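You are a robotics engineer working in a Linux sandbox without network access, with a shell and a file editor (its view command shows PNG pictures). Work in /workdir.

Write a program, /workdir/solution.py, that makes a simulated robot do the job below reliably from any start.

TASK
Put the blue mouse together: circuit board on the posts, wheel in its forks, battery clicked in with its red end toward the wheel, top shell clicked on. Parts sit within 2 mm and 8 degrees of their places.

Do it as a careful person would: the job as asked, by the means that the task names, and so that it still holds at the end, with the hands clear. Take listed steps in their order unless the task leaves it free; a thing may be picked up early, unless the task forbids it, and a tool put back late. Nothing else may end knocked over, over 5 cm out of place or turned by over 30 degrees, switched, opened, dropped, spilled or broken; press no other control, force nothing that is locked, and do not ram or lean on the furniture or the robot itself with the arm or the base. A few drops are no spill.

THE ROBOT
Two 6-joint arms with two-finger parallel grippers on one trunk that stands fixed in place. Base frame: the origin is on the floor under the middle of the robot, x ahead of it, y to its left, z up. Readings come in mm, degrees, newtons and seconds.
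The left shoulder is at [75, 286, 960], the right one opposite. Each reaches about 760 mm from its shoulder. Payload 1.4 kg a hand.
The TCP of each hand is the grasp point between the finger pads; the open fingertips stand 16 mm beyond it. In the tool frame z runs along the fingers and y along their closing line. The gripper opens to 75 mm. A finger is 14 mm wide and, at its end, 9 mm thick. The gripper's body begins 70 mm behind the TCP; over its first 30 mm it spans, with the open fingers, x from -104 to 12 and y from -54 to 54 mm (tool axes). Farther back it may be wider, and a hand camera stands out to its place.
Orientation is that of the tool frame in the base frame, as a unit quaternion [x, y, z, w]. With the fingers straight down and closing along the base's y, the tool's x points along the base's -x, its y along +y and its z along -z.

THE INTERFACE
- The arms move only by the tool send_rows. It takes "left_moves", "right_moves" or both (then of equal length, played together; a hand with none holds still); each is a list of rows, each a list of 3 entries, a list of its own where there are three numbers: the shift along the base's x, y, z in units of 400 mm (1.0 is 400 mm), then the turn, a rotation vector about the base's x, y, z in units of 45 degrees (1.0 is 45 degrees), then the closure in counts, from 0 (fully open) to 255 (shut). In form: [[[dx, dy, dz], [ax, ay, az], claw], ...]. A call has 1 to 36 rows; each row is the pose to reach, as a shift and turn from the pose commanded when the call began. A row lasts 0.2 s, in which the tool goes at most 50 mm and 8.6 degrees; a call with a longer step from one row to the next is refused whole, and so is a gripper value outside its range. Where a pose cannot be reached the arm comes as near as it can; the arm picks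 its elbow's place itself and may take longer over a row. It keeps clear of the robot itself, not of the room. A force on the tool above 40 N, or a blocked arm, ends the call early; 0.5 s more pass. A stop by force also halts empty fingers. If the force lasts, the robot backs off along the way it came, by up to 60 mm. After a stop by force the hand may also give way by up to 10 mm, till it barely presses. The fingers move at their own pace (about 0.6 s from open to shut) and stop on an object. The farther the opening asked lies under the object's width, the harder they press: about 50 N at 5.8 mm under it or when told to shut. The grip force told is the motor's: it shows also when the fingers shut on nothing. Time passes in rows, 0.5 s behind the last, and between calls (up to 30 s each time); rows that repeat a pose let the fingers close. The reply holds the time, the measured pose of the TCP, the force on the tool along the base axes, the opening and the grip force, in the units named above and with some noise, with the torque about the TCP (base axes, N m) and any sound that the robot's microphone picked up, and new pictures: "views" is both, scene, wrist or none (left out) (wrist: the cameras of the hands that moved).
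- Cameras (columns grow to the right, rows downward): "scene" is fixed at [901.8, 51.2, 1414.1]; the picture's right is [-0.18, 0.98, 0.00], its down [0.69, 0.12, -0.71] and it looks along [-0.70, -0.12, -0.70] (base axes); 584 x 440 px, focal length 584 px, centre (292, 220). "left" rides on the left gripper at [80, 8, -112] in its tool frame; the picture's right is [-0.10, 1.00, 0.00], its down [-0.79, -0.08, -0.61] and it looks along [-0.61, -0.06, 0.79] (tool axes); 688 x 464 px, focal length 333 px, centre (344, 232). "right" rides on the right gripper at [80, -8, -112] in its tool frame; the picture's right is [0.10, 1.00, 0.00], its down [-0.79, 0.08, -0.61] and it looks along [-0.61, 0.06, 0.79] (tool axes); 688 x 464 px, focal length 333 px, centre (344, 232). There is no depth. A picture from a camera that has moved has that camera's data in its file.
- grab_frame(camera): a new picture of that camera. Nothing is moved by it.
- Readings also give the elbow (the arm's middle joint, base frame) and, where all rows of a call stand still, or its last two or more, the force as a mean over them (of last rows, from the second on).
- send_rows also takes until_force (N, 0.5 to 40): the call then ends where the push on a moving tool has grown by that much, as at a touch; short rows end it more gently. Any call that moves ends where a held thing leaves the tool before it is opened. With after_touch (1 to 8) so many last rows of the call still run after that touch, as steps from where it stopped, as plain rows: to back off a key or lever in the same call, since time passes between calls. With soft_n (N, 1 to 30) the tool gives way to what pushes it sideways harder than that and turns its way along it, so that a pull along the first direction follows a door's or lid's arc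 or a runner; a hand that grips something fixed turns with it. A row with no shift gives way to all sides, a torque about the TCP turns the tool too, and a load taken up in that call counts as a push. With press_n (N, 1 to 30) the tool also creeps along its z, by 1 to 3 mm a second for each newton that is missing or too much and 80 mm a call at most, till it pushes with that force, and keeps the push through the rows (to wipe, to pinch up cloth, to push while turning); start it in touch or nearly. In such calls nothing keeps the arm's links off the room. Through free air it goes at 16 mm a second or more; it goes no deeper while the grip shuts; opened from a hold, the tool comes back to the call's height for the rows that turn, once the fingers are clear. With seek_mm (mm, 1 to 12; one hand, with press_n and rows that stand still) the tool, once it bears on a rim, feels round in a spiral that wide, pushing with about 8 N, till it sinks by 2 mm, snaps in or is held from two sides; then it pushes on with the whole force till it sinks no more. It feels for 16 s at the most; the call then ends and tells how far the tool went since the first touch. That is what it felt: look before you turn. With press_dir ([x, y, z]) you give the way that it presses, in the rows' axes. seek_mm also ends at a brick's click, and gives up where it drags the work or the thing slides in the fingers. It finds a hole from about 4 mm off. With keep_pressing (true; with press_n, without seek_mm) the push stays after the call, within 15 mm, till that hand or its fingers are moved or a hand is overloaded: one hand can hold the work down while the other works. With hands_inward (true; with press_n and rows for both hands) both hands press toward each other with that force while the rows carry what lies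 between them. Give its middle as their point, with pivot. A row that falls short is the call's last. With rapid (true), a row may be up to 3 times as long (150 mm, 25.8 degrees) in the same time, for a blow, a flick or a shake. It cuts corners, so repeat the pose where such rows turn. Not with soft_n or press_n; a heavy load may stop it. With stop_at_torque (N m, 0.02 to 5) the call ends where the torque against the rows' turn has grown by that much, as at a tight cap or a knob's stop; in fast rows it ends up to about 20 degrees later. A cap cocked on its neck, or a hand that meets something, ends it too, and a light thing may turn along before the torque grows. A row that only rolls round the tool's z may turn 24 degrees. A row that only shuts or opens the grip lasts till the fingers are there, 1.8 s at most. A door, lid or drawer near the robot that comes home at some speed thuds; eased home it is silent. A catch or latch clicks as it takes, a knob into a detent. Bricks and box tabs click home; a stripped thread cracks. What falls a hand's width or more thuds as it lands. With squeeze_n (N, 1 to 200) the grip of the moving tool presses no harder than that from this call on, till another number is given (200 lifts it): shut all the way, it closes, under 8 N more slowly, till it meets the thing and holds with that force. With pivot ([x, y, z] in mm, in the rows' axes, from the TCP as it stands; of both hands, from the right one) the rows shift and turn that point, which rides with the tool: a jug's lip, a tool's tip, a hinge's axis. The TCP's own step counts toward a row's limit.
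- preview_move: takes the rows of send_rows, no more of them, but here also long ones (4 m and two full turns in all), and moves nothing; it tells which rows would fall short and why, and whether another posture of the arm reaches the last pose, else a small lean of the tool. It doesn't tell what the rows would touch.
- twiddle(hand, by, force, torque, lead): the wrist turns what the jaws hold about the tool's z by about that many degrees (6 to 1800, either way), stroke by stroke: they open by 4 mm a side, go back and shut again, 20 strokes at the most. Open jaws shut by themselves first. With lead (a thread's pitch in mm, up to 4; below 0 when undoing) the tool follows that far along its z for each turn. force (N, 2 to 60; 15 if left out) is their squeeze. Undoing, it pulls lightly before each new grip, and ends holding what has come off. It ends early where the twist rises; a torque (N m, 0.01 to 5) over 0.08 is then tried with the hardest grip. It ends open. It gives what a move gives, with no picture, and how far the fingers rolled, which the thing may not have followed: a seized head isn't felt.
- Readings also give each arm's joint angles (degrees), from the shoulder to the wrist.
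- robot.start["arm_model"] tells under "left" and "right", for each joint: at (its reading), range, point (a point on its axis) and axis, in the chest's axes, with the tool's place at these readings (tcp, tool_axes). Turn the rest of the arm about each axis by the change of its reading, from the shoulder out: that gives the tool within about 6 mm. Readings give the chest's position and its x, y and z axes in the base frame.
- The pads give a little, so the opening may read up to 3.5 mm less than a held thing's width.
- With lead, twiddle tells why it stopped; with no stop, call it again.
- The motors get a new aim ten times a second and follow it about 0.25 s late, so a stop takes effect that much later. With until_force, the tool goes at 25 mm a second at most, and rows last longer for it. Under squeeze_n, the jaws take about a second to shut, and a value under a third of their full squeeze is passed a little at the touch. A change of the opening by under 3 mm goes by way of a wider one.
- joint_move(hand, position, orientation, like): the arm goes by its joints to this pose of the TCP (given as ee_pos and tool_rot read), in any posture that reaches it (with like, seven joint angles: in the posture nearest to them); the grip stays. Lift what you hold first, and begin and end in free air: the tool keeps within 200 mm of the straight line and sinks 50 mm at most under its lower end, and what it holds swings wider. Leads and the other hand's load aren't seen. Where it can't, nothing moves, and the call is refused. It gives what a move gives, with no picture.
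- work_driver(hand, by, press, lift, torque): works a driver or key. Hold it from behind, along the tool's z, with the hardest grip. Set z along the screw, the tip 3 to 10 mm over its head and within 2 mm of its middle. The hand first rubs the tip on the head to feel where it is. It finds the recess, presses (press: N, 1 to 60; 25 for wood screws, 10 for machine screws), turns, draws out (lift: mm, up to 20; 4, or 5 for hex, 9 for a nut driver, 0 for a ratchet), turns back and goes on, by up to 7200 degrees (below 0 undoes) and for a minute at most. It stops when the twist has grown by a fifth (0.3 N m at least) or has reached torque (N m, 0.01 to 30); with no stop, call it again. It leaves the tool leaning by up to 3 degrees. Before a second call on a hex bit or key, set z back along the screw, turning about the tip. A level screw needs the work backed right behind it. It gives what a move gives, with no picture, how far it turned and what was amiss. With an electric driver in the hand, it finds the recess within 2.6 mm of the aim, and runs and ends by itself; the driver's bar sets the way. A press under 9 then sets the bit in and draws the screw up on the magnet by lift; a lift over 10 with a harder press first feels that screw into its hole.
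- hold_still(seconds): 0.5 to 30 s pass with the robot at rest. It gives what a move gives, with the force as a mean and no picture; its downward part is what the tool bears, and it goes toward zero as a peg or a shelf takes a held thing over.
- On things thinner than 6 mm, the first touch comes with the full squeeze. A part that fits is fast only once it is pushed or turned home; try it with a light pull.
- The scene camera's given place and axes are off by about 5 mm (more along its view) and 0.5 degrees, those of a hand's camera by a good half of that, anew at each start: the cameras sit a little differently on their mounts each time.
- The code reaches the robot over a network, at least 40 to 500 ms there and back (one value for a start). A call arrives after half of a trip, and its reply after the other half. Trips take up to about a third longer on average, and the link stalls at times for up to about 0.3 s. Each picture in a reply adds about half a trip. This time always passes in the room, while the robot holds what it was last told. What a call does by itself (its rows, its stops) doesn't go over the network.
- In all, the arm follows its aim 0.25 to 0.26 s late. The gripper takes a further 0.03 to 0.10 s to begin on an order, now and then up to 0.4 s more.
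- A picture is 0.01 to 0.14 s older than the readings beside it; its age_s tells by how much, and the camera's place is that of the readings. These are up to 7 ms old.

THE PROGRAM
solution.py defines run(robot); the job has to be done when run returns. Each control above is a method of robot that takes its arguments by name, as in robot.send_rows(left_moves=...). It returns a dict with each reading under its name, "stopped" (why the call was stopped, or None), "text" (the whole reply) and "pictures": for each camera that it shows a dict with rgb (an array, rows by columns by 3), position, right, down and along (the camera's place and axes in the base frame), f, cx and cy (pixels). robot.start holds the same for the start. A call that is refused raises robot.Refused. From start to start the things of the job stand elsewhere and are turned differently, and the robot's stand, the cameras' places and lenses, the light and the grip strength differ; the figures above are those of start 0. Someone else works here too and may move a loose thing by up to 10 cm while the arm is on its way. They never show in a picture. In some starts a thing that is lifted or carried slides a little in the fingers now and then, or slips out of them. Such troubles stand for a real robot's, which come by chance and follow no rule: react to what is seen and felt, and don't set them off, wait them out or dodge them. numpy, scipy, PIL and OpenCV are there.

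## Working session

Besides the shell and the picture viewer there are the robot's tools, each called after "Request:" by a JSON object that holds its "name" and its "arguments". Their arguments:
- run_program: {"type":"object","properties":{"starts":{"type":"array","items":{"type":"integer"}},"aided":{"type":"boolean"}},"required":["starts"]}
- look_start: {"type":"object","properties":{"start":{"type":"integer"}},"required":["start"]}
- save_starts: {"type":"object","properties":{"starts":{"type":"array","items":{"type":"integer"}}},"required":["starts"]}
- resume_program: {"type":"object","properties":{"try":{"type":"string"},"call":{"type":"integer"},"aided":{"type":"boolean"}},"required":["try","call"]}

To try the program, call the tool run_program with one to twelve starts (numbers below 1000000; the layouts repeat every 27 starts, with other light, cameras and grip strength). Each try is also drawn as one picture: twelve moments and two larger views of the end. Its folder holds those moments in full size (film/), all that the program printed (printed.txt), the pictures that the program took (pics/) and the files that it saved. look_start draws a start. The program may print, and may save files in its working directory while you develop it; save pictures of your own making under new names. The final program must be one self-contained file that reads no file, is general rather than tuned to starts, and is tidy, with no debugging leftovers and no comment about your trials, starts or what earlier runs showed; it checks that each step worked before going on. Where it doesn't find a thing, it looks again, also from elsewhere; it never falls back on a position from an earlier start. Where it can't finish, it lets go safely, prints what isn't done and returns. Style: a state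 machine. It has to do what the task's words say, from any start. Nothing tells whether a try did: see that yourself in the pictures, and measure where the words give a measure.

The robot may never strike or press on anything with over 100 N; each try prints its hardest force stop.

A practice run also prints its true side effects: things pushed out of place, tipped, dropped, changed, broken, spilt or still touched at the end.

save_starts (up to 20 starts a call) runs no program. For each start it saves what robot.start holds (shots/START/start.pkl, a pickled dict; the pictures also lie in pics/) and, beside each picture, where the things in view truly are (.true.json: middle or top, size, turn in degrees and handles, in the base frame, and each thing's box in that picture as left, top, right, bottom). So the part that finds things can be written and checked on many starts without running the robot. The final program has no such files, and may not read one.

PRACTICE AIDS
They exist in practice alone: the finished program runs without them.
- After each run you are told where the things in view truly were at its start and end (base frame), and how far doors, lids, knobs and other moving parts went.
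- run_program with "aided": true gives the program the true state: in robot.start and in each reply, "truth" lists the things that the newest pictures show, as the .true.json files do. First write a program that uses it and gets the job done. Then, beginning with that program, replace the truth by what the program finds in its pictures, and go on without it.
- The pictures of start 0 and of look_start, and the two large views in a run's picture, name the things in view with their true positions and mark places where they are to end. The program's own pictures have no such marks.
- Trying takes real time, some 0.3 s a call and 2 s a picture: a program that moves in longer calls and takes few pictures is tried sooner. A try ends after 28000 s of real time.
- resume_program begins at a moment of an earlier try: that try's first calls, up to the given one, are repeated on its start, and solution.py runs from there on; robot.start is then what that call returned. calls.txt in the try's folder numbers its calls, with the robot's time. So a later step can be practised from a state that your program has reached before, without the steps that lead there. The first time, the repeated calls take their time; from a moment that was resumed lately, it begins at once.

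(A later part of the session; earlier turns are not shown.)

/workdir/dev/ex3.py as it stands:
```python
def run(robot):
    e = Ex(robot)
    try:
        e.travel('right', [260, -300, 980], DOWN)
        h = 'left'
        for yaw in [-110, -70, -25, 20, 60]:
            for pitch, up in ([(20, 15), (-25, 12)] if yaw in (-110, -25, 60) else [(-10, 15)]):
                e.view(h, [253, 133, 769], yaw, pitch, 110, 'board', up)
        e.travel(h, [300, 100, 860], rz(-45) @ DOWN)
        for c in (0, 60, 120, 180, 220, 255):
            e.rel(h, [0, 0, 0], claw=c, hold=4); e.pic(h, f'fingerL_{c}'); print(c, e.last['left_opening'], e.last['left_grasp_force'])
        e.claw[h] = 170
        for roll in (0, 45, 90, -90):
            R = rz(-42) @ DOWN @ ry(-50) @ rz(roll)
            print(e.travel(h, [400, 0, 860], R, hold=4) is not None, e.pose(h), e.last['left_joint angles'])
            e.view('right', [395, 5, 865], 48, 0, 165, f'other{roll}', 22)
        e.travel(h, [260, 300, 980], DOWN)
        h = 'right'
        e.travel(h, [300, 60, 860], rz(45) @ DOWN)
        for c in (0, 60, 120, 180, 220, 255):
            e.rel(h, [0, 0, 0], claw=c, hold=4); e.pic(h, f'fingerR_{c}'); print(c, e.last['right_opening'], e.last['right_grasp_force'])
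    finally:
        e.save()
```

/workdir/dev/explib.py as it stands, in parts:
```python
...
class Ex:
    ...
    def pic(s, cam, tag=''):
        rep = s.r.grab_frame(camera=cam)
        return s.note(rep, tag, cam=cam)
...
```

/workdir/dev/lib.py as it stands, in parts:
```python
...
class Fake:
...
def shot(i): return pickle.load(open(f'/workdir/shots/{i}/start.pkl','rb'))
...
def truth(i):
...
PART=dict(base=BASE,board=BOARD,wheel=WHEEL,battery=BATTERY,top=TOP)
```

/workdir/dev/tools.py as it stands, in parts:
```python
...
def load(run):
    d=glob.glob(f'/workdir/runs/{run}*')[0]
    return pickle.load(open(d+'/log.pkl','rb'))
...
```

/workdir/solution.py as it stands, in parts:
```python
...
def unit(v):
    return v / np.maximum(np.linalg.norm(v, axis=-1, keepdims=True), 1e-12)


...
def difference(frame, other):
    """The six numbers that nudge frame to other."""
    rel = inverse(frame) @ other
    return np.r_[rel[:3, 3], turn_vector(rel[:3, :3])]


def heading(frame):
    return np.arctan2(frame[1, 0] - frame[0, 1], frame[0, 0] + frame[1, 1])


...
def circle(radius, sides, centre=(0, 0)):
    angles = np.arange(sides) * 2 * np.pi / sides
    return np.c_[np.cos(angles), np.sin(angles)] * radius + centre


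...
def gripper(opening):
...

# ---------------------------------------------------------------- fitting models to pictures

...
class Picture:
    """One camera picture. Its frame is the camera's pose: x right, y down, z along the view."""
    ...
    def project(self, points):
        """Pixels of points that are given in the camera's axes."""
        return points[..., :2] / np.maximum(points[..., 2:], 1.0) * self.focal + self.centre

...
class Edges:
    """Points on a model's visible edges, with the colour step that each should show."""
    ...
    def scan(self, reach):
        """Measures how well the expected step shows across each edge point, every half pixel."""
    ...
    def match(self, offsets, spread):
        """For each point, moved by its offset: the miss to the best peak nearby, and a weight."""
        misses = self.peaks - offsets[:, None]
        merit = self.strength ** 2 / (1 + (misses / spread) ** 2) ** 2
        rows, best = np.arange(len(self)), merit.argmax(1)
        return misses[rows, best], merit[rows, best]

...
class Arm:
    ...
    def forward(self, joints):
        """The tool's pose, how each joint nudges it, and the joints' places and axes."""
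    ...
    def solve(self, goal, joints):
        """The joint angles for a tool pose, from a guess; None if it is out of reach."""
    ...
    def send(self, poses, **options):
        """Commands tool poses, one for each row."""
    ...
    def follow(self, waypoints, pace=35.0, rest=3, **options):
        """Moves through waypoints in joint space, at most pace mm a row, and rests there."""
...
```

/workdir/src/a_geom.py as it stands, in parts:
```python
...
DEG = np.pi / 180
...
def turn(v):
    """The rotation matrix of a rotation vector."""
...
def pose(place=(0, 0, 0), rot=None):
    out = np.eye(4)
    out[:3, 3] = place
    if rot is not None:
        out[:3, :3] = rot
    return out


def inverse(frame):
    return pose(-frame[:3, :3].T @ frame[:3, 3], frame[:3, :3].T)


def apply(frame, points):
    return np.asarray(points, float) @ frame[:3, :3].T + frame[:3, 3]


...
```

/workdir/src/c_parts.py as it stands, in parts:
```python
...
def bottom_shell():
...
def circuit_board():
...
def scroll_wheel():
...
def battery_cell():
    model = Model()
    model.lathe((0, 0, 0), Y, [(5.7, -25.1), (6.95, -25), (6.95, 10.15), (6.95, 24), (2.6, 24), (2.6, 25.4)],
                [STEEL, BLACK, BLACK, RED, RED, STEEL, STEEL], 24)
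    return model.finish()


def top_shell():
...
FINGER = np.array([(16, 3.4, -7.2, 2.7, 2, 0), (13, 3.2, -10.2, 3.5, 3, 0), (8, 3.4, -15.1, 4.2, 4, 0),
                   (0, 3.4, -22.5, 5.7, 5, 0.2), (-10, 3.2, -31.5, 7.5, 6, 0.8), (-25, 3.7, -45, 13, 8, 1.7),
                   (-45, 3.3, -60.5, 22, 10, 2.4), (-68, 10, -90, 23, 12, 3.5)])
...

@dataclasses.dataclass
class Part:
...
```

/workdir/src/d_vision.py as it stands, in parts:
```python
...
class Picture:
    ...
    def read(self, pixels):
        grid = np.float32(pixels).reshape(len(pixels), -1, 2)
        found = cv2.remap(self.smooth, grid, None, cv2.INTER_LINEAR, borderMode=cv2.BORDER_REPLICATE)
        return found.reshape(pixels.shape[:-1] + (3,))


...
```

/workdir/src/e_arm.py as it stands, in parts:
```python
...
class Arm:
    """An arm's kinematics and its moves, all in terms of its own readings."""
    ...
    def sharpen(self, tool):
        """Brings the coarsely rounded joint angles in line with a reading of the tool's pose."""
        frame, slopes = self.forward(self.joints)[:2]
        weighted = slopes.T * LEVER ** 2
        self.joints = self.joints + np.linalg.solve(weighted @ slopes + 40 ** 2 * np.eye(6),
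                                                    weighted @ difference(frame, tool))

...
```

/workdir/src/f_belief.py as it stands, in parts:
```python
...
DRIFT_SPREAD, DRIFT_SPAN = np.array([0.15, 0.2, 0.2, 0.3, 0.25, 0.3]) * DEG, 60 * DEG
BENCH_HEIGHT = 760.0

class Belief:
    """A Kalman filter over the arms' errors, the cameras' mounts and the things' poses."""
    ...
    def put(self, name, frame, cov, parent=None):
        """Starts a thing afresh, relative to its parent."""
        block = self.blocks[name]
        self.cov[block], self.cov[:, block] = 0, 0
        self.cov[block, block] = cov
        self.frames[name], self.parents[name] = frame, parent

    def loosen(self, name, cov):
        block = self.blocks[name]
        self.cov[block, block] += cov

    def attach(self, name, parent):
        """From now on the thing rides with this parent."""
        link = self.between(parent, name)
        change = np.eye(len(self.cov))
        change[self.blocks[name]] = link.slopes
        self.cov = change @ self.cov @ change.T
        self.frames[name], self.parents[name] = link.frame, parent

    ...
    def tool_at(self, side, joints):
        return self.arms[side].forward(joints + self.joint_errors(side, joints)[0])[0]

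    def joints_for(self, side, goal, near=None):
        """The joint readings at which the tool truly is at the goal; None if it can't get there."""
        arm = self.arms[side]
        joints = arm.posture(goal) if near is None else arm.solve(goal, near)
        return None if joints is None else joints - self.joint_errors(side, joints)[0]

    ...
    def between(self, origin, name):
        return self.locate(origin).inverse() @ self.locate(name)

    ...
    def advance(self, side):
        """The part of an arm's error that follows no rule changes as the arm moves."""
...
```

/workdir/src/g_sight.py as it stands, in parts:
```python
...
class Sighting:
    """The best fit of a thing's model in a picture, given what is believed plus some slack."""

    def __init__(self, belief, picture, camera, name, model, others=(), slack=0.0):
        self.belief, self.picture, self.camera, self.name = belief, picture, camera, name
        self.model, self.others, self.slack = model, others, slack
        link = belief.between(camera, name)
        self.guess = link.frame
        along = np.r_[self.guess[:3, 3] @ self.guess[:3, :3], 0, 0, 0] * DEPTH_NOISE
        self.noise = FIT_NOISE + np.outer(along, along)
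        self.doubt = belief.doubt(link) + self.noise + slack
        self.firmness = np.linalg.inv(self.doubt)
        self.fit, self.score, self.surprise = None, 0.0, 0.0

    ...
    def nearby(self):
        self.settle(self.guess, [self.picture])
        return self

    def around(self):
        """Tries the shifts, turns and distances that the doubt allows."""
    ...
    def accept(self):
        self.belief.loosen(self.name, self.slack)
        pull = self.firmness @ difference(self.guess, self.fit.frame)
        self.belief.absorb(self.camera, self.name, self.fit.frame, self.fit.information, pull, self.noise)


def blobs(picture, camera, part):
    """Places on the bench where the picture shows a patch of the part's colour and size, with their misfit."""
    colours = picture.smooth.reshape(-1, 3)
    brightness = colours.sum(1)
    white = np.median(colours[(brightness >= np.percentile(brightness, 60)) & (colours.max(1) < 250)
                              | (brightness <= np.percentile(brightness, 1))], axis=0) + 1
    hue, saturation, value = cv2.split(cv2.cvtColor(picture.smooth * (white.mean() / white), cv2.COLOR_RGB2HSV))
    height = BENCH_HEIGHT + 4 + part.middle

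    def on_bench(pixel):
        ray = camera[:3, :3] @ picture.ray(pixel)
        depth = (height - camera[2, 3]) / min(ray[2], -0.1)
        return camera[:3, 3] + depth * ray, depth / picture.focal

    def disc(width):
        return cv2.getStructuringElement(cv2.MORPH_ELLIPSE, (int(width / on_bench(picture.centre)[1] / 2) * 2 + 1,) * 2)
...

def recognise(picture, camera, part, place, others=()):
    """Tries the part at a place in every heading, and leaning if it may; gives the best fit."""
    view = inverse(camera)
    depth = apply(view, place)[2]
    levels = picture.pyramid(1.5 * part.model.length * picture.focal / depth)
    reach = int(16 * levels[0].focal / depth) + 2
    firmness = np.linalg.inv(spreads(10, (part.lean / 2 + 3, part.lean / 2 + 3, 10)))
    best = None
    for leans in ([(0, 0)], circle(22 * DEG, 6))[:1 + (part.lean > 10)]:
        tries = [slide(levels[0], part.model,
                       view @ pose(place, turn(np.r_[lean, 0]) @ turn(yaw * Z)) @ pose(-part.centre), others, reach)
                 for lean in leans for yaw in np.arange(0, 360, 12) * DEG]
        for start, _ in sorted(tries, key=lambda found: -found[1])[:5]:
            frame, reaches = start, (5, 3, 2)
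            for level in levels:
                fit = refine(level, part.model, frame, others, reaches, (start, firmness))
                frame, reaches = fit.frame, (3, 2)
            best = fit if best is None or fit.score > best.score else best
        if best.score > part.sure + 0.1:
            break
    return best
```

View /workdir/view/layouts.png

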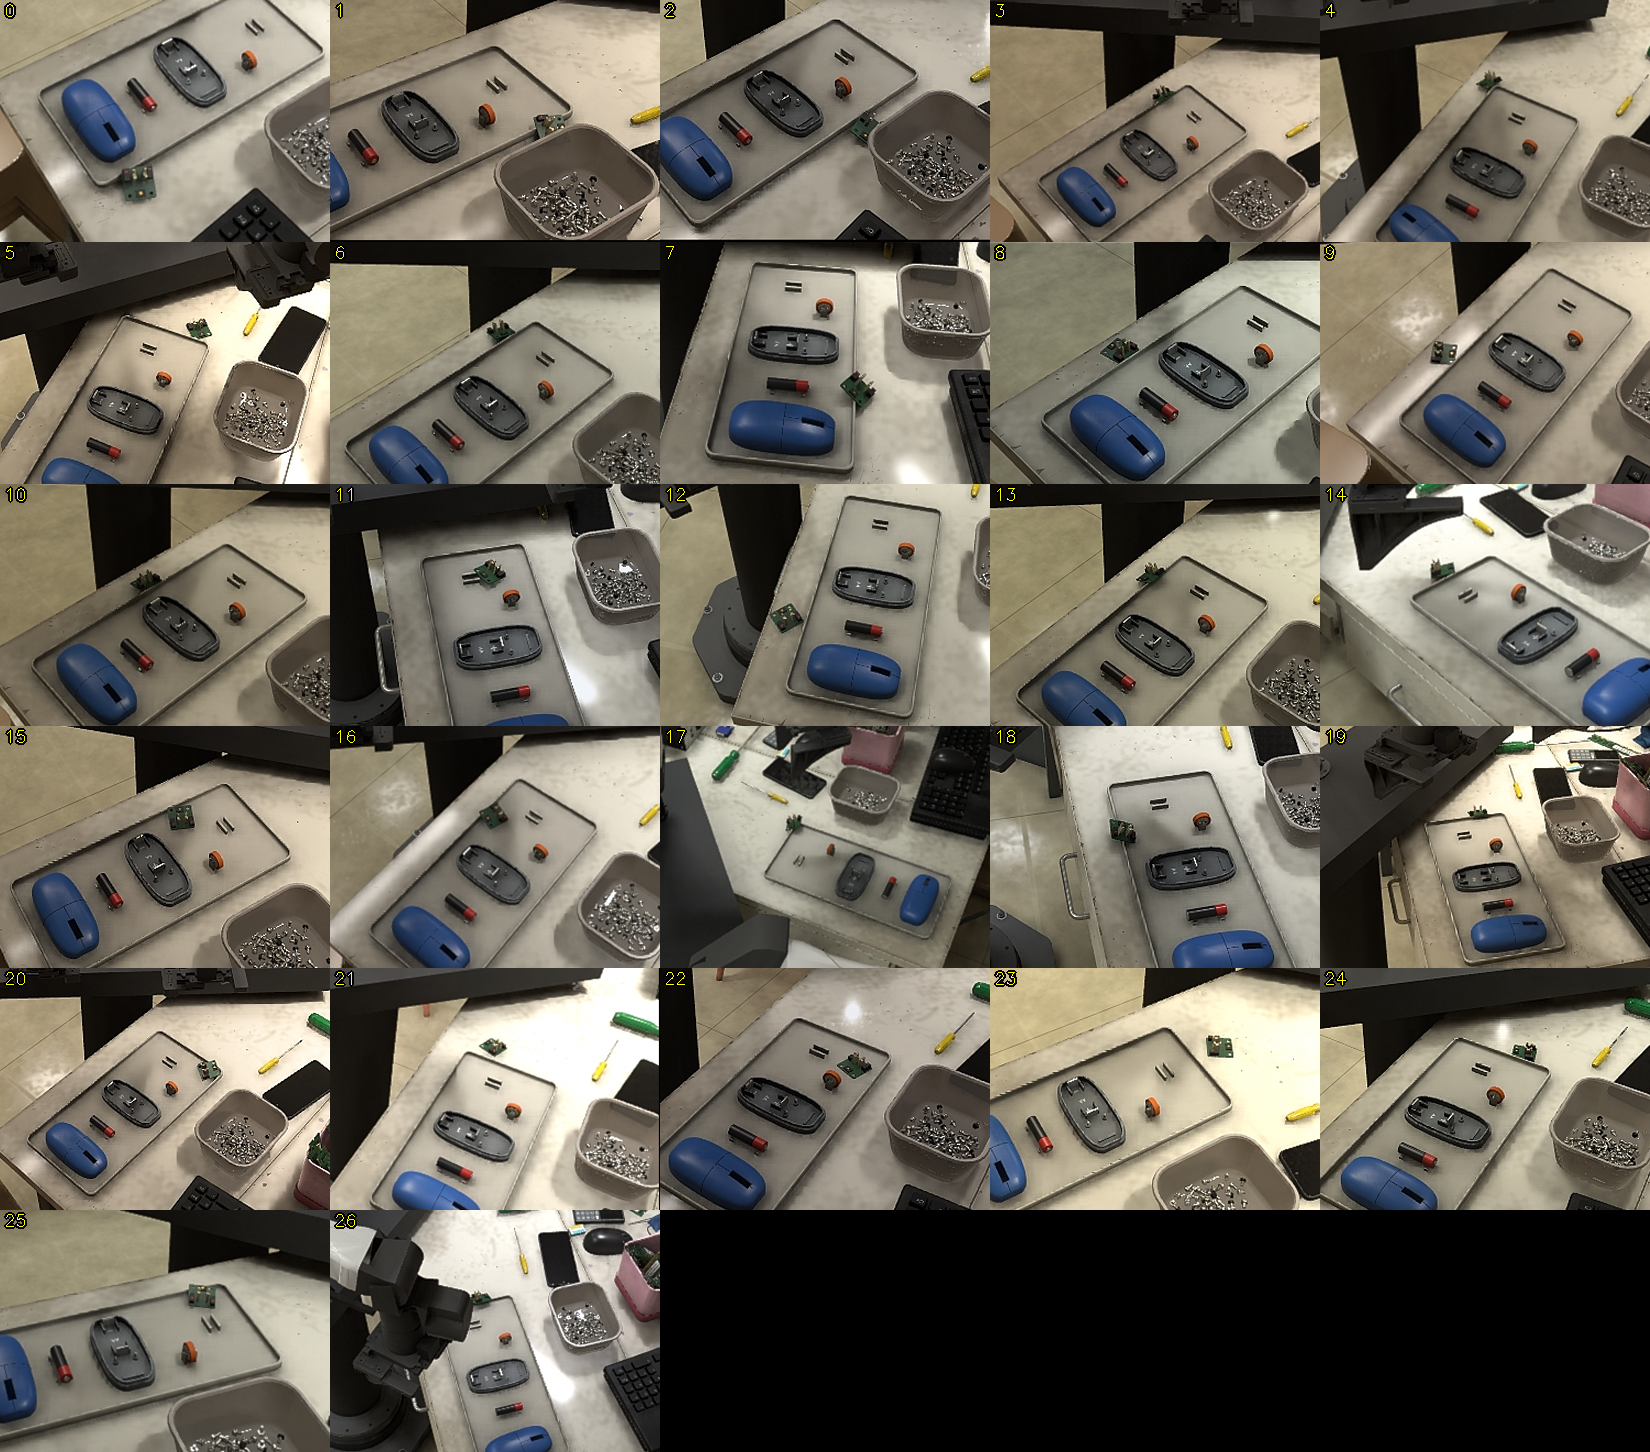

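```bash
cd /workdir; python3 - <<'EOF'
import json
for t in json.load(open('shots/0/pics/000_scene.true.json'))['things']:
    if 'screw' not in t['name'] or 'driver' in t['name']: print(t)
EOF
python3 - <<'EOF'
import re
p='/workdir/src/c_parts.py'; s=open(p).read()
s=s[:s.index('@dataclasses.dataclass')]+'''@dataclasses.dataclass(eq=False)
class Part:
    name: str
    model: Model
    hue: tuple              # middle, spread (degrees) and least saturation of its colour
    area: float             # of that colour, seen from above
    sure: float             # share of its edges that shows when its model fits
    rest: float = 0         # height of its origin over what it lies on
    lean: float = 3         # degrees by which it may lean where it lies
    axis: int = None        # it looks the same when it is turned about this axis
    seat: tuple = None      # its origin when it is in place, in the bottom shell's axes
    entry: float = 0        # height over the seat at which it can first touch
    hold: tuple = None      # where the fingertips go; they close along its x
    shifts: tuple = (0,)    # how far along its y they may go instead
    width: float = 0        # between the pads
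    room: float = 12        # the fingers open this much wider
    clicks: bool = False

    def __post_init__(self):
        self.low, self.high = self.model.points.min(0), self.model.points.max(0)
        self.centre = (self.low + self.high) / 2
        self.middle = self.rest + self.centre[2]

    def spreads(self, shift, angle):
        angle = np.broadcast_to(angle, 3) * (np.arange(3) != self.axis)
        return spreads(shift, angle)


BASE = Part("bottom shell", bottom_shell(), None, 5000, 0.48, rest=0.8, lean=0.3)
BOARD = Part("circuit board", circuit_board(), (145, 40, 0.09), 900, 0.4, lean=20,
             seat=(0, 28, 5.1), entry=7.4, hold=(0, 6, 10.3), width=15.2)
WHEEL = Part("wheel", scroll_wheel(), (20, 11, 0.5), 250, 0.28, rest=13, axis=0,
             seat=(0, 34, 20.4), entry=14, hold=(0, 0, 5.2), width=8.2, room=16)
BATTERY = Part("battery", battery_cell(), (358, 11, 0.42), 190, 0.36, rest=7, axis=1,
               seat=(0, -22.7, 9), entry=13, hold=(0, 0, -3.5), width=13.9, clicks=True)
TOP = Part("top shell", top_shell(), (217, 16, 0.35), 5500, 0.38,
           seat=(0, 0, 7.1), entry=25.5, hold=(0, 0, 2.5), shifts=(0, -12, 12, -24), width=58, clicks=True)
ORDER = (BOARD, WHEEL, BATTERY, TOP)
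'''
open(p,'w').write(s)
EOF
cat > src/h_plan.py <<'EOF'
# ---------------------------------------------------------------- choosing how to hold a part

FINGERTIP = np.array([-2.0, 0, 16])
DOWN = np.diag([-1.0, 1, -1])
BEAM = (pose((60, 0, 0)), np.array([-112, -432, 0]), np.array([112, 432, 862]))


def hand_points(opening):
    """Points on the outside of the fingers, the gripper's body and its camera, in the tool's axes."""
    fingers = [(x, side * (opening / 2 + out), z) for z, front, back, thick, thin, _ in FINGER
               for x, out in ((front, thick), ((front + back) / 2, thick), (back, thin)) for side in (-1, 1)]
    body = itertools.product(np.linspace(-104, 12, 5), np.linspace(-54, 54, 5), [-70])
    camera = [(x, y, z) for x, z in ((55, -92), (80, -103), (105, -120)) for y in (-32, 0, 32)]
    return np.array([*fingers, *body, *camera])


def clearance(points, boxes):
    """The least distance from the points to boxes, each given as (frame, low corner, high corner)."""
    least = np.inf
    for frame, low, high in boxes:
        inside = apply(inverse(frame), points)
        outside = np.maximum(low - inside, inside - high)
        least = min(least, (np.linalg.norm(np.maximum(outside, 0), axis=1) + np.minimum(outside.max(1), 0)).min())
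    return least


def strain(arm, joints):
    """Grows as a posture nears the joints' limits or full stretch."""
    if joints is None:
        return np.inf
    margins = np.minimum(joints - arm.limits[0], arm.limits[1] - joints) / DEG
    elbow = joints[2] / DEG
    if margins.min() < 3 or elbow < 24:
        return np.inf
    return (np.maximum(20 - margins, 0) ** 2).sum() / 100 + (max(52 - elbow, 0) / 12) ** 2


@dataclasses.dataclass
class Grasp:
    """A way to hold a part: facing tells at which of its ends the camera is; the angles are in degrees."""
    part: Part
    side: str
    facing: int
    pitch: float
    lean: float
    shift: float

    @property
    def oddness(self):
        return (abs(self.pitch) / 18) ** 2 + (self.lean / 5) ** 2 + (self.shift / 14) ** 2 + 0.5 * (self.facing > 0)

    def tool(self, held=False):
        """The tool's pose in the part's axes. Once held, a part with flat sides lies square to the pads."""
        lean = 0 if held and self.part.axis != 1 else self.lean
        rot = turn(lean * DEG * Y) @ np.c_[self.facing * Y, self.facing * X, -Z] @ turn(self.pitch * DEG * Y)
        rise = 5.3 * abs(np.sin(self.pitch * DEG)) + (self.part.width + self.part.room) / 2 * abs(np.sin(lean * DEG)) / 2
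        return pose(np.add(self.part.hold, (0, self.shift, rise)), rot) @ pose(-FINGERTIP)


def grasps(part, sides):
    return sorted((Grasp(part, *choice) for choice in itertools.product(
        sides, (-1, 1), range(-35, 16, 5), (0, -4, 4, -8, 8), part.shifts)), key=lambda grasp: grasp.oddness)


def trouble(belief, grasp, frame, boxes, held):
    """How awkward it is to have the hand on the part at this pose, and above it; infinite if impossible."""
    arm, tool = belief.arms[grasp.side], grasp.tool(held)
    joints = belief.joints_for(grasp.side, frame @ tool)
    cost = strain(arm, joints)
    if np.isinf(cost):
        return cost
    cost += strain(arm, belief.joints_for(grasp.side, frame @ pose(HOVER * Z) @ tool, joints))
    points = apply(frame @ tool, hand_points(grasp.part.width + grasp.part.room))
    upper = points[hand_points(0)[:, 2] < -5]
    gap = min(clearance(points, boxes), upper[:, 2].min() - belief["bench"][2, 3] - 8)
    return np.inf if gap < 0 else cost / 2 + (max(15 - gap, 0) / 6) ** 2


HOVER = 45


def best_grasp(belief, part, source, target, boxes, sides, limit=np.inf):
    """The easiest grasp that takes the part from one pose to the other, and its cost."""
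    best = None
    for grasp in grasps(part, sides):
        cost = grasp.oddness
        if cost >= limit:
            break
        for frame, held in ((target, True), (source, False)):
            if cost < limit:
                cost += trouble(belief, grasp, frame, boxes, held)
        if cost < limit:
            best, limit = grasp, cost
    return best, limit


EOF
cat > dev/t7.py <<'EOF'
from lib import *
import time
for i in range(27):
    s=shot(i); T=truth(i); arms={h:Arm(Fake(s),h) for h in ('left','right')}
    B=Belief(arms,np.eye(4),[])
    out='%2d'%i; t0=time.time()
    for n in ('board','wheel','battery','top'):
        p=PART[n]
        boxes=[BEAM,(T['tub'],np.array([-62,-62,0]),np.array([62,62,54]))]+[(T[m],PART[m].low,PART[m].high) for m in ('wheel','battery','top')[('board','wheel','battery','top').index(n):]]
        g,c=best_grasp(B,p,T[n],T['base']@pose(p.seat),boxes,arms)
        out+=' | %-7s'%n+(' %-5s %2d p%3d l%2d s%3d c%4.1f'%(g.side,g.facing,g.pitch,g.lean,g.shift,c) if g else ' NONE'+' '*24)
    print(out,'%.0fs'%(time.time()-t0))
EOF
cd dev; python3 t7.py
```

```text
{'name': 'mouse circuit board', 'centre': [544.0, -49.0, 776.0], 'size': [35.0, 36.0, 18.0], 'yaw': 112.0, 'tilt': 17, 'foot_top_z': [760.0, 791.0], 'box': [247, 367, 279, 400]}
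{'name': 'orange scroll wheel', 'centre': [350.0, 53.0, 777.0], 'size': [17.0, 24.0, 24.0], 'yaw': -45.0, 'tilt': 15, 'foot_top_z': [763.0, 792.0], 'box': [356, 263, 371, 280]}
{'name': 'mouse battery', 'centre': [425.0, -72.0, 771.0], 'size': [14.0, 50.0, 14.0], 'yaw': -45.0, 'tilt': 11, 'foot_top_z': [763.0, 780.0], 'box': [252, 288, 280, 319]}
{'name': 'blue top shell', 'centre': [470.0, -117.0, 778.0], 'size': [58.0, 116.0, 28.0], 'yaw': -45.0, 'tilt': 0, 'foot_top_z': [764.0, 792.0], 'box': [192, 289, 260, 365]}
{'name': 'mouse bottom shell', 'centre': [375.0, -21.0, 772.0], 'size': [58.0, 116.0, 16.0], 'yaw': -45.0, 'tilt': 0, 'foot_top_z': [764.0, 780.0], 'box': [276, 250, 343, 316]}
{'name': 'shallow service tray', 'centre': [378.0, -25.0, 770.0], 'size': [350.0, 160.0, 20.0], 'yaw': -45.0, 'tilt': 0, 'foot_top_z': [760.0, 780.0], 'box': [170, 204, 432, 388]}
{'name': 'yellow screwdriver', 'centre': [271.0, 269.0, 766.0], 'size': [123.0, 13.0, 11.0], 'yaw': 129.0, 'tilt': 0, 'foot_top_z': [760.0, 771.0], 'box': [479, 242, 544, 275]}
 0 | board   left   1 p-35 l 8 s  0 c 7.8 | wheel   left  -1 p  0 l 0 s  0 c 0.0 | battery right -1 p  0 l 0 s  0 c 0.1 | top     right -1 p  0 l 0 s  0 c 0.0 5s
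 1 | board   NONE                         | wheel   right -1 p-15 l 0 s  0 c 0.7 | battery right -1 p-10 l 0 s  0 c 0.7 | top     right -1 p-20 l 0 s  0 c 1.2 7s
 2 | board   left   1 p -5 l-4 s  0 c 8.5 | wheel   left  -1 p  0 l 0 s  0 c 0.0 | battery left  -1 p -5 l 0 s  0 c 0.2 | top     right -1 p-25 l 0 s  0 c 2.6 9s
 3 | board   left  -1 p  0 l 0 s  0 c 0.0 | wheel   left  -1 p  0 l 0 s  0 c 0.0 | battery right -1 p-15 l 0 s  0 c 0.9 | top     right -1 p-20 l 0 s  0 c 1.2 3s
 4 | board   left   1 p 10 l 0 s  0 c 1.3 | wheel   left  -1 p  0 l 0 s  0 c 0.0 | battery left  -1 p -5 l 0 s  0 c 0.1 | top     left  -1 p 15 l 4 s  0 c 2.3 8s
 5 | board   left   1 p  0 l 0 s  0 c 0.5 | wheel   left  -1 p  0 l 0 s  0 c 0.0 | battery left  -1 p  0 l 0 s  0 c 0.1 | top     right -1 p  0 l 0 s  0 c 0.0 0s
 6 | board   left   1 p  5 l 0 s  0 c 0.8 | wheel   right -1 p-15 l 0 s  0 c 0.7 | battery right -1 p-10 l 0 s  0 c 0.4 | top     right -1 p-15 l 0 s  0 c 0.7 3s
 7 | board   left   1 p  0 l 0 s  0 c 0.5 | wheel   left  -1 p  0 l 0 s  0 c 0.0 | battery left  -1 p  0 l 0 s  0 c 0.1 | top     left  -1 p  0 l 0 s  0 c 0.0 0s
 8 | board   left  -1 p  0 l 0 s  0 c 0.1 | wheel   left  -1 p  0 l 0 s  0 c 0.0 | battery right -1 p -5 l 0 s  0 c 0.2 | top     right -1 p-10 l 0 s  0 c 0.3 1s
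 9 | board   left  -1 p-15 l 0 s  0 c 0.8 | wheel   left  -1 p  0 l 0 s  0 c 0.0 | battery right -1 p -5 l 0 s  0 c 0.2 | top     right -1 p-10 l 0 s  0 c 0.3 1s
10 | board   left  -1 p  0 l 0 s  0 c 0.0 | wheel   left  -1 p  0 l 0 s  0 c 0.0 | battery left  -1 p -5 l 0 s  0 c 0.2 | top     right -1 p-25 l 0 s  0 c 2.5 7s
11 | board   left   1 p  0 l 0 s  0 c 0.5 | wheel   left  -1 p  0 l 0 s  0 c 0.0 | battery left  -1 p  0 l 0 s  0 c 0.1 | top     left  -1 p  0 l 0 s  0 c 0.0 0s
12 | board   right -1 p-15 l 0 s  0 c 0.7 | wheel   right -1 p-15 l 0 s  0 c 0.7 | battery right -1 p-10 l 0 s  0 c 0.4 | top     right -1 p-15 l 0 s  0 c 0.7 2s
13 | board   right -1 p-15 l 0 s  0 c 0.7 | wheel   right -1 p-15 l 0 s  0 c 0.7 | battery right -1 p-10 l 0 s  0 c 0.4 | top     right -1 p-15 l 0 s  0 c 0.7 2s
14 | board   NONE                         | wheel   right -1 p-15 l 0 s  0 c 0.7 | battery right -1 p-10 l 0 s  0 c 0.7 | top     right -1 p-20 l 0 s  0 c 1.2 9s
15 | board   left  -1 p  0 l 0 s  0 c 0.0 | wheel   left  -1 p  0 l 0 s  0 c 0.0 | battery left  -1 p  0 l 0 s  0 c 0.1 | top     right -1 p -5 l 0 s  0 c 0.1 0s
16 | board   left   1 p  0 l 0 s  0 c 0.5 | wheel   left  -1 p  0 l 0 s  0 c 0.0 | battery right -1 p -5 l 0 s  0 c 0.2 | top     right -1 p-10 l 0 s  0 c 0.3 1s
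17 | board   left  -1 p  0 l 0 s  0 c 0.0 | wheel   left  -1 p  0 l 0 s  0 c 0.0 | battery left  -1 p  0 l 0 s  0 c 0.1 | top     right -1 p-15 l 0 s  0 c 1.0 2s
18 | board   left  -1 p -5 l 0 s  0 c 0.1 | wheel   left  -1 p -5 l 0 s  0 c 0.2 | battery left   1 p 10 l-4 s  0 c 1.7 | top     right -1 p-30 l 0 s  0 c 2.8 12s
19 | board   left  -1 p  5 l 0 s  0 c 0.1 | wheel   left  -1 p  0 l 0 s  0 c 0.0 | battery left  -1 p  0 l 0 s  0 c 0.1 | top     right -1 p  0 l 0 s  0 c 0.0 0s
20 | board   left  -1 p  0 l 0 s  0 c 0.0 | wheel   left  -1 p  0 l 0 s  0 c 0.0 | battery right -1 p -5 l 0 s  0 c 0.2 | top     right -1 p-10 l 0 s  0 c 0.3 1s
21 | board   left  -1 p  0 l 0 s  0 c 0.0 | wheel   left  -1 p  0 l 0 s  0 c 0.0 | battery right -1 p-15 l 0 s  0 c 0.9 | top     right -1 p-20 l 0 s  0 c 1.2 4s
22 | board   left  -1 p  5 l 0 s  0 c 2.0 | wheel   left  -1 p  0 l 0 s  0 c 0.0 | battery left  -1 p -5 l-4 s  0 c 0.8 | top     right -1 p-35 l 0 s-12 c 4.6 20s
23 | board   NONE                         | wheel   right -1 p-15 l 0 s  0 c 0.7 | battery right -1 p-10 l 0 s  0 c 0.7 | top     right -1 p-20 l 0 s  0 c 1.2 9s
24 | board   left  -1 p  0 l 0 s  0 c 0.0 | wheel   left  -1 p  0 l 0 s  0 c 0.0 | battery right -1 p  0 l 0 s  0 c 0.1 | top     right -1 p  0 l 0 s  0 c 0.0 0s
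25 | board   left  -1 p  0 l 0 s  0 c 0.0 | wheel   left  -1 p  0 l 0 s  0 c 0.0 | battery right -1 p -5 l 0 s  0 c 0.2 | top     right -1 p-10 l 0 s  0 c 0.3 1s
26 | board   NONE                         | wheel   right -1 p-15 l 0 s  0 c 0.7 | battery right -1 p-10 l 0 s  0 c 0.6 | top     right -1 p-20 l 0 s  0 c 1.3 8s
```

```bash
cd /workdir; cat > src/i_work.py <<'EOF'
# ---------------------------------------------------------------- looking and moving

SIDES = {"left": 1, "right": -1}


class Trouble(Exception):
    """A step has not worked."""


class Workplace:
    """The arms and cameras, used in terms of where things truly are."""

    def __init__(self, robot):
        self.robot = robot
        self.arms = {side: Arm(robot, side) for side in SIDES}
        names = [part.name for part in (BASE, *ORDER)] + [side + " fingers" for side in SIDES]
        self.belief = Belief(self.arms, Picture(robot.start["pictures"]["scene"]).frame, names)
        for side in SIDES:
            self.belief.put(side + " fingers", np.eye(4), 0, side)
        self.known = set()
        self.parked = set()
        self.side = "left"
        self.picture = self.camera = None

    @property
    def arm(self):
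        return self.arms[self.side]

    @property
    def tool(self):
        return self.belief[self.side]

    def place_of(self, part):
        return self.belief[part.name]

    def is_held(self, part):
        return part in self.known and self.belief.parents[part.name] in SIDES

    # ---- looking

    def look(self, scene=False):
        """Takes a picture with the working hand's camera, or with the scene's."""
        source = "scene" if scene else self.side
        self.picture = Picture(self.robot.grab_frame(camera=source)["pictures"][source])
        self.camera = source + " camera"
        if not scene:
            self.arm.sharpen(self.picture.frame @ inverse(self.arm.mount))
            self.belief.advance(self.side)
            if not any(map(self.is_held, self.known)):
                fingers = Sighting(self.belief, self.picture, self.camera, self.side + " fingers",
                                   gripper(self.arm.opening)).nearby().around()
                if fingers.score > 0.5 and fingers.surprise < 5:
                    fingers.accept()

    def in_the_way(self, part):
        """The other models that may hide some of the part, in the camera's axes."""
        others = [(other.model, other.name) for other in (BASE, *ORDER) if other in self.known - {part}]
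        others.append((gripper(self.arm.opening), self.side))
        return [(model, self.belief.between(self.camera, name).frame) for model, name in others]

    def spot(self, part, slacks=(0,)):
        """Fits a known part in the newest picture, with ever more slack; tells whether it is there."""
        others = self.in_the_way(part)
        best = None
        for slack in slacks:
            sighting = Sighting(self.belief, self.picture, self.camera, part.name, part.model, others, slack)
            sighting.nearby().around()
            good = sighting.score > part.sure and sighting.surprise < 6 and sighting.fit.count > 40
            if good and (best is None or sighting.score > best.score + 0.04):
                best = sighting
            if best and best.score > part.sure + 0.15 and best.surprise < 3:
                break
        if best:
            best.accept()
        return best is not None

    def patches(self, part):
        return blobs(self.picture, self.belief[self.camera], part)

    def identify(self, part, place):
        """Tries to recognise the part near a place in the newest picture, and from then on knows it."""
        camera = self.belief[self.camera]
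        others = self.in_the_way(part)
        fit = recognise(self.picture, camera, part, place, others)
        if fit.score < part.sure - 0.05 or fit.count < 40:
            return False
        frame = camera @ fit.frame
        if part.lean < 10:
            frame = pose(frame[:3, 3], turn(heading(frame) * Z))
        level = self.belief["bench"][2, 3] + part.rest + 0.15 * part.lean
        frame[:3, 3] += (frame[:3, 3] - camera[:3, 3]) * (level - frame[2, 3]) / (frame[2, 3] - camera[2, 3])
        self.belief.put(part.name, inverse(self.belief["bench"]) @ frame,
                        part.spreads((15, 15, 0.3 if part is BASE else 4), (part.lean, part.lean, 6)), "bench")
        self.known.add(part)
        if not self.spot(part):
            self.known.discard(part)
        return part in self.known

    # ---- moving

    def boxes(self, *ignored):
        """What the hand must keep clear of."""
        return [BEAM] + [(self.place_of(part), part.low, part.high) for part in self.known
                         if part not in ignored and not self.is_held(part)]

    def use(self, side):
        """Makes this the working hand; the other one gets out of the way."""
        if side != self.side:
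            self.park()
        self.side = side

    def park(self):
        if self.side not in self.parked:
            self.travel(pose((250, 310 * SIDES[self.side], 980), DOWN))
            self.parked.add(self.side)

    def raised(self, frame, height, near):
        """Joint angles for a pose lifted to a height, drawn in toward the shoulder if need be."""
        inward = unit((self.arm.pivots[0] - frame[:3, 3]) * (1, 1, 0))
        for pull in (0, 15, 30, 60, 100):
            joints = self.belief.joints_for(self.side, pose(max(height - frame[2, 3], 0) * Z + pull * inward) @ frame, near)
            if joints is not None and joints[2] > 20 * DEG:
                return joints
        return near

    def travel(self, goal, near=None):
        """Goes up, across and down to a pose, as low as is clear of everything known."""
        end = self.belief.joints_for(self.side, goal, near)
        if end is None:
            raise Trouble("a pose is out of reach")
        points = [hand_points(self.arm.opening)]
        points += [apply(self.belief.frames[part.name], list(itertools.product(*zip(part.low, part.high))))
                   for part in self.known if self.is_held(part)]
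        points, boxes, start = np.vstack(points), self.boxes(), self.tool
        level, lowest = self.belief["bench"][2, 3], max(start[2, 3], goal[2, 3])
        if lowest - min(start[2, 3], goal[2, 3]) < 60:
            lowest = min(start[2, 3], goal[2, 3])
        for height in lowest + np.arange(0, 160, 15):
            route = [self.raised(start, height, self.arm.joints), self.raised(goal, height, end)]
            swept = np.vstack([apply(self.belief.tool_at(self.side, joints), points)
                               for joints in np.linspace(*route, 16)])
            if min(clearance(swept, boxes), swept[:, 2].min() - level - 8) > 22:
                break
        self.parked.discard(self.side)
        self.check(self.arm.follow([*route, end]))

    def check(self, reply):
        if reply["stopped"]:
            raise Trouble("the arm was stopped: " + str(reply["stopped"]))

    def miss(self, goal):
        """How far the fingertips are from where they would be at the goal."""
        return apply(goal, FINGERTIP) - apply(self.tool, FINGERTIP)

    def shift(self, goal, pace=12.0, rest=2, **options):
        """Moves the command by as much as the tool is from the goal."""
        arm = self.arm
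        joints = self.belief.joints_for(self.side, goal, arm.joints)
        if joints is not None:
            aim = arm.forward(joints)[0] @ inverse(arm.forward(arm.joints)[0]) @ arm.aim
            joints = arm.solve(aim, joints)
        if joints is None:
            raise Trouble("a pose is out of reach")
        return arm.follow([joints], pace, rest, **options)

    def steer(self, goal, across=1.0, upright=2.0, tries=3):
        """Brings the tool to a pose nearby, to within so many mm across and in height."""
        for _ in range(tries):
            miss = self.miss(goal)
            if np.linalg.norm(difference(self.tool, goal)[3:]) > 1.5 * DEG:
                self.check(self.shift(goal))
            elif np.hypot(*miss[:2]) > across or abs(miss[2]) > upright:
                miss[2] *= abs(miss[2]) > upright
                self.check(self.shift(pose(0.9 * miss) @ self.tool))
            else:
                break

    def grip(self, opening):
        self.arm.claw = int(np.clip(round(255 * (1 - opening / 75)), 0, 255))
        self.arm.send([self.arm.aim] * 4)

    def viewpoint(self, place, distance=85):
        """The hand and the pose from which a place on the bench is most easily seen."""
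        choices = []
        for side, arm in self.arms.items():
            toward = place - arm.pivots[0]
            for pitch in range(0, -50, -10):
                rot = turn(np.arctan2(toward[1], toward[0]) * Z) @ DOWN @ turn(pitch * DEG * Y)
                goal = pose(place, rot) @ pose(-FINGERTIP - distance * Z)
                cost = strain(arm, self.belief.joints_for(side, goal)) + (pitch / 20) ** 2 + (side != self.side)
                cost += (max(25 - clearance(apply(goal, hand_points(75)), self.boxes()), 0) / 5) ** 2
                choices.append((cost, side, goal))
        cost, side, goal = min(choices, key=lambda choice: choice[0])
        if np.isinf(cost):
            raise Trouble("a place is out of reach")
        return side, goal

    def peer(self, place, distance=85):
        side, goal = self.viewpoint(place, distance)
        self.use(side)
        self.arm.claw = 0
        self.travel(goal)
        self.look()


EOF
cat > src/j_task.py <<'EOF'
# ---------------------------------------------------------------- the job

class Assembly:
    """The state machine. Each state is a method that returns the next one."""

    def __init__(self, robot):
        self.work = Workplace(robot)
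        self.belief = self.work.belief
        self.done = []
        self.part = self.grasp = None
        self.setbacks = 0

    def run(self, state=None):
        state = state or self.survey
        while state:
            try:
                state = self.step(state)
            except Trouble as trouble:
                print("Setback:", trouble)
                return

    def step(self, state):
        return state()

    def seat(self, gap=0.0):
        return self.work.place_of(BASE) @ pose(self.part.seat + gap * Z)

    def search(self, part):
        work = self.work
        for side in SIDES:
            work.side = side
            work.park()
        work.look(scene=True)
        home = work.place_of(BASE)[:3, 3] if BASE in work.known else np.array([420, 50, 764])
        places = [place for _, place in sorted(work.patches(part), key=lambda f: f[0] + np.linalg.norm(f[1] - home) / 150)]
        for place in places[:4]:
            work.peer(place)
            near = sorted(work.patches(part), key=lambda f: f[0] + np.linalg.norm(f[1] - place) / 50)
            for spot in [p for _, p in near[:2] if np.linalg.norm(p - place) < 130] + [place]:
                if work.identify(part, spot):
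                    return
        raise Trouble(f"the {part.name} was not found")

    def survey(self):
        self.search(BASE)
        return self.choose

    def choose(self):
        self.part = next((part for part in ORDER if part not in self.done), None)
        return self.find if self.part else self.finish

    def find(self):
        self.search(self.part)
        return self.plan

    def plan(self):
        work, part = self.work, self.part
        self.grasp, cost = best_grasp(self.belief, part, work.place_of(part), self.seat(),
                                      work.boxes(part, BASE, *self.done), SIDES)
        if not self.grasp:
            raise Trouble("no grasp")
        return self.reach

    def reach(self):
        work, part = self.work, self.part

        def over(gap):
            return work.place_of(part) @ pose(gap * Z) @ self.grasp.tool()

        work.use(self.grasp.side)
        work.grip(part.width + part.room)
        work.travel(over(HOVER))
        for gap, across, upright in ((HOVER, 4, 6), (20, 1.5, 3), (0, 1, 1.2)):
            work.steer(over(gap), across, upright)
            work.look()
            if not work.spot(part, (0, part.spreads(5, 5))):
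                raise Trouble("not seen")
        work.steer(over(0), 1.2, 1.5)
        return self.pick

    def pick(self):
        work, part = self.work, self.part
        work.grip(0)
        self.belief.attach(part.name, work.side)
        frame = self.belief.frames[part.name]
        across = frame[:3, 0] * np.sign(frame[1, 0])
        square = pose(FINGERTIP, turn(np.cross(across, Y))) @ pose(-FINGERTIP) @ frame
        square[1, 3] = 0
        self.belief.put(part.name, square, part.spreads((0.4, 1.5, 1.5), (4, 1.5, 1.5)), work.side)
        work.check(work.shift(pose(35 * Z) @ work.tool))
        work.look()
        if not work.spot(part, (0, part.spreads((1, 5, 5), (12, 3, 3)))):
            raise Trouble("not in hand")
        return self.carry

    def tool_for(self, gap):
        return self.seat(gap) @ inverse(self.belief.frames[self.part.name])

    def glance(self):
        work, part = self.work, self.part
        work.look()
        if not work.spot(part, (part.spreads((0.05, 0.2, 0.2), 0.3), part.spreads((1, 5, 5), (12, 3, 3)))):
            raise Trouble("not in hand")
        return work.spot(BASE, (0, BASE.spreads((4, 4, 0), (0, 0, 4))))

    def carry(self):
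        work, part = self.work, self.part
        work.travel(self.tool_for(max(HOVER, part.entry + 30)))
        self.glance()
        return self.align

    def align(self):
        work, part = self.work, self.part
        for gap, across in ((part.entry + 16, 1.5), (part.entry + 5, 0.6)):
            work.steer(self.tool_for(gap), across, 2.5, 4)
            self.glance()
        work.steer(self.tool_for(gap), 0.5, 3, 4)
        return self.insert

    def insert(self):
        work, part = self.work, self.part
        stuck = 0
        for i in range(30):
            miss = work.miss(self.tool_for(0))
            if miss[2] > -0.5 and not part.clicks or stuck > (14 if part.clicks else 7):
                break
            step = np.r_[0.6 * np.clip(miss[:2], -1.5, 1.5), -2.5]
            reply = work.shift(pose(step) @ work.tool)
            stuck = max(0, stuck + 2.5 + miss[2] - work.miss(self.tool_for(0))[2])
            if reply["stopped"]:
                break
            if i % 3 == 2:
                self.glance()
        self.glance()
        return self.release

    def release(self):
        work, part = self.work, self.part
        self.belief.attach(part.name, BASE.name)
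        self.belief.loosen(part.name, part.spreads(1.5, 3))
        work.grip(part.width + 8)
        work.check(work.shift(pose(30 * Z) @ work.tool))
        return self.inspect

    def inspect(self):
        work, part = self.work, self.part
        work.look()
        work.spot(BASE, (0, BASE.spreads((4, 4, 0), (0, 0, 4))))
        work.spot(part, (0, part.spreads(4, 8)))
        self.done.append(part)
        return self.choose

    def finish(self):
        self.work.park()


def run(robot):
    Assembly(robot).run()
EOF
sed -i 's/^BENCH_HEIGHT = 760.0/BENCH_HEIGHT = 764.0/' src/f_belief.py
sed -i 's/height = BENCH_HEIGHT + 4 + part.middle/height = BENCH_HEIGHT + part.middle/' src/g_sight.py
cat > dev/hooks.py <<'EOF'


# ================= development hooks
import pickle as _pk, time as _tm, os as _os, traceback as _tb, re as _re
np.set_printoptions(precision=1, suppress=True, linewidth=170)
RESUME = None
VERBOSE = 1
class _Spy:
    def __init__(s, robot): s._r=robot; s.start=robot.start; s.Refused=robot.Refused; s.calls=0; s.log=[]; s.t=0; s.truth=None
    def __getstate__(s): return dict(calls=s.calls,t=s.t)
    def __setstate__(s,d): s.__dict__.update(d)
    def __getattr__(s, name):
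        if name.startswith('_'): raise AttributeError(name)
        def call(**k):
            s.calls+=1; r=getattr(s._r,name)(**k); s.t=r.get('time_s',s.t); s.last=r
            if r.get('truth'): s.truth=r['truth']
            s.log.append((s.calls,name,k,{a:b for a,b in r.items() if a!='pictures'}))
            extra=[l for l in r['text'].split('\n') if l.strip() and not _re.match(r'(time_s|left_|right_|chest)',l) and name!='grab_frame']
            if extra and (VERBOSE>1 or any(w in ' '.join(extra) for w in ('ound','top','reach','thud','lick','left the'))): print('      #%d'%s.calls,' / '.join(extra)[:400])
            return r
        return call
_D=dict(views=[],looks=[],cur=None,n=0)
def _overlay(pic,model,frame,others,txt,ok):
    c=pic.project(apply(frame,(model.points.min(0)+model.points.max(0))/2)); s=float(np.clip(230/(model.length*pic.focal/max(frame[2,3],50)),1.2,4)); box=np.array([330,280])
    lo=c-box/2/s; im0=(255*(pic.rgb[:,:,::-1]/255.)**.75).astype(np.uint8)
    im=cv2.warpAffine(im0,np.array([[s,0,-lo[0]*s],[0,s,-lo[1]*s]]),(330,280),flags=cv2.INTER_CUBIC)
    e=Edges(pic,model,frame,others,spacing=2.5)
    if len(e):
        e.scan(3); w=e.match(np.zeros(len(e)),1.2)[1]
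        for u,ww in zip((e.pixels-lo)*s,w): cv2.circle(im,tuple(np.round(u*8).astype(int)),6,(0,255,0) if ww>0.2 else (0,0,255),-1,cv2.LINE_AA,3)
    cv2.putText(im,txt,(3,14),0,0.45,(0,0,0),3); cv2.putText(im,txt,(3,14),0,0.45,(0,255,255) if ok else (0,0,255),1)
    _D['views'].append(im)
def _wrap(cls,name):
    def deco(f):
        old=getattr(cls,name); setattr(cls,name,lambda self,*a,**k: f(old,self,*a,**k))
    return deco
_S=[]
@_wrap(Sighting,'__init__')
def _(old,s,*a,**k): old(s,*a,**k); s.taken=False; _S.append(s)
@_wrap(Sighting,'accept')
def _(old,s): old(s); s.taken=True
def _say(s): return '%s%.2f s%.1f d%.1f n%d'%('*' if s.taken else '',s.score,s.surprise,np.linalg.norm(s.fit.frame[:3,3]-s.guess[:3,3]),s.fit.count)
@_wrap(Workplace,'look')
def _(old,w,*a,**k):
    _S.clear(); old(w,*a,**k); _D['n']=w.robot.calls
    raw=w.robot.last['pictures'][w.camera.split()[0]]
    _D['looks'].append(dict(call=w.robot.calls,state=_D['cur'],camera=w.camera,raw=raw,belief=_pk.dumps((w.belief,[p.name for p in w.known]))))
    if VERBOSE: print('    look #%d %s'%(w.robot.calls,w.camera),*['fingers '+_say(s) for s in _S])
@_wrap(Workplace,'spot')
def _(old,w,part,*a,**k):
    _S.clear(); t=_tm.process_time(); ok=old(w,part,*a,**k)
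    s=next((s for s in _S if s.taken),None) or max(_S,key=lambda s:s.score)
    rel=difference(pose(part.seat),w.belief.between(BASE.name,part.name).frame)*[1,1,1,57.3,57.3,57.3] if part.seat and BASE in w.known else w.place_of(part)[:3,3]
    if VERBOSE: print('      %-13s'%part.name,'ok ' if ok else 'NO ',' | '.join(map(_say,_S)),rel,'%.1fs'%(_tm.process_time()-t))
    _overlay(w.picture,part.model,s.fit.frame,s.others,'#%d %s %s'%(_D['n'],_D['cur'],_say(s)),ok)
    return ok
_recognise=recognise
def recognise(picture,camera,part,place,others=()):
    t=_tm.process_time(); f=_recognise(picture,camera,part,place,others)
    if VERBOSE: print('      recognise',part.name,place,'%.2f n%d'%(f.score,f.count),(camera@f.frame)[:3,3],'%.1fs'%(_tm.process_time()-t))
    _overlay(picture,part.model,f.frame,others,'#%d recog %.2f'%(_D['n'],f.score),f.score>part.sure)
    return f
@_wrap(Workplace,'shift')
def _(old,w,goal,*a,**k):
    before=w.tool; m=w.miss(goal); r=old(w,goal,*a,**k); a=w.arm
    if VERBOSE: print('    shift #%d'%w.robot.calls,'asked',m,'went',apply(w.tool,FINGERTIP)-apply(before,FINGERTIP),'twist %.1f'%(np.linalg.norm(difference(w.tool,goal)[3:])/DEG),'lead',a.aim[:3,3]-a.forward(a.joints)[0][:3,3],'F',a.force,'op',a.opening,r['stopped'] or '')
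    return r
@_wrap(Workplace,'travel')
def _(old,w,goal,*a,**k):
    r=old(w,goal,*a,**k); a=w.arm
    if VERBOSE: print('    travel #%d'%w.robot.calls,w.side,goal[:3,3],'miss',w.miss(goal),'q',np.round(a.joints/DEG),'F',a.force)
    return r
@_wrap(Workplace,'grip')
def _(old,w,o,*a,**k):
    r=old(w,o,*a,**k)
    if VERBOSE: print('    grip #%d %.1f ->'%(w.robot.calls,o),w.arm.opening,w.robot.last[w.side+'_grasp_force'],'F',w.arm.force)
    return r
class _P(_pk.Pickler):
    def persistent_id(s,o):
        if isinstance(o,Part): return 'part:'+o.name
        if isinstance(o,_Spy): return 'spy'
        if isinstance(o,Picture): return 'none'
        if isinstance(o,type) and globals().get(o.__name__) is o: return 'cls:'+o.__name__
class _U(_pk.Unpickler):
    def persistent_load(s,k):
        if k=='spy': return s.spy
        if k=='none': return None
        if k.startswith('cls:'): return globals()[k[4:]]
        return next(p for p in globals().values() if isinstance(p,Part) and 'part:'+p.name==k)
def _dump(o):
    import io; b=io.BytesIO(); _P(b).dump(o); return b.getvalue()
class _Pk:
    dumps=staticmethod(_dump); dump=staticmethod(_pk.dump); load=staticmethod(_pk.load)
_pk=_Pk
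_CK={}
@_wrap(Assembly,'step')
def _(old,m,state):
    spy=m.work.robot; _D['cur']=state.__name__
    print('== %s %s  #%d t=%.0f cpu=%.0f'%(state.__name__,m.part.name if m.part else '',spy.calls,spy.t,_tm.process_time()-_D['t0']),
          *([(m.grasp.side,m.grasp.facing,m.grasp.pitch,m.grasp.lean,m.grasp.shift)] if state.__name__=='reach' else []))
    _CK[spy.calls]=(state.__name__,_dump(m))
    return old(m,state)
def run(robot):
    import io
    spy=_Spy(robot); _D.update(views=[],looks=[],t0=_tm.process_time()); _CK.clear()
    try:
        if RESUME:
            name,data=_pk.load(open(RESUME[0],'rb'))[RESUME[1]]; u=_U(io.BytesIO(data)); u.spy=spy; m=u.load(); spy.calls=RESUME[1]
            m.run(getattr(m,RESUME[2] if len(RESUME)>2 else name))
        else: Assembly(spy).run()
    except Exception: print(_tb.format_exc())
    print('END calls %d t=%.0f cpu=%.0f'%(spy.calls,spy.t,_tm.process_time()-_D['t0']))
    _pk.dump(dict(looks=_D['looks'],log=spy.log,start=robot.start),open('log.pkl','wb')); _pk.dump(_CK,open('ck.pkl','wb'))
    v=_D['views']
    for k in range(0,len(v),20):
        ims=v[k:k+20]; ims+=[np.zeros_like(ims[0])]*(-len(ims)%5)
        cv2.imwrite('fits%d.jpg'%(k//20),np.vstack([np.hstack(ims[i:i+5]) for i in range(0,len(ims),5)]),[1,88])
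EOF
cat > dev/build.sh <<'EOF'
#!/bin/bash
# build.sh [dev [extra python lines]]
cd /workdir
if [ "$1" = dev ]; then cat src/[a-z]_*.py dev/hooks.py > solution.py; shift; for l in "$@"; do echo "$l" >> solution.py; done
else cat src/[a-z]_*.py > solution.py; fi
python3 -c "import ast;ast.parse(open('solution.py').read())" && wc -l solution.py
EOF
chmod +x dev/build.sh; dev/build.sh dev "VERBOSE=2"
```

```text
1482 solution.py
```

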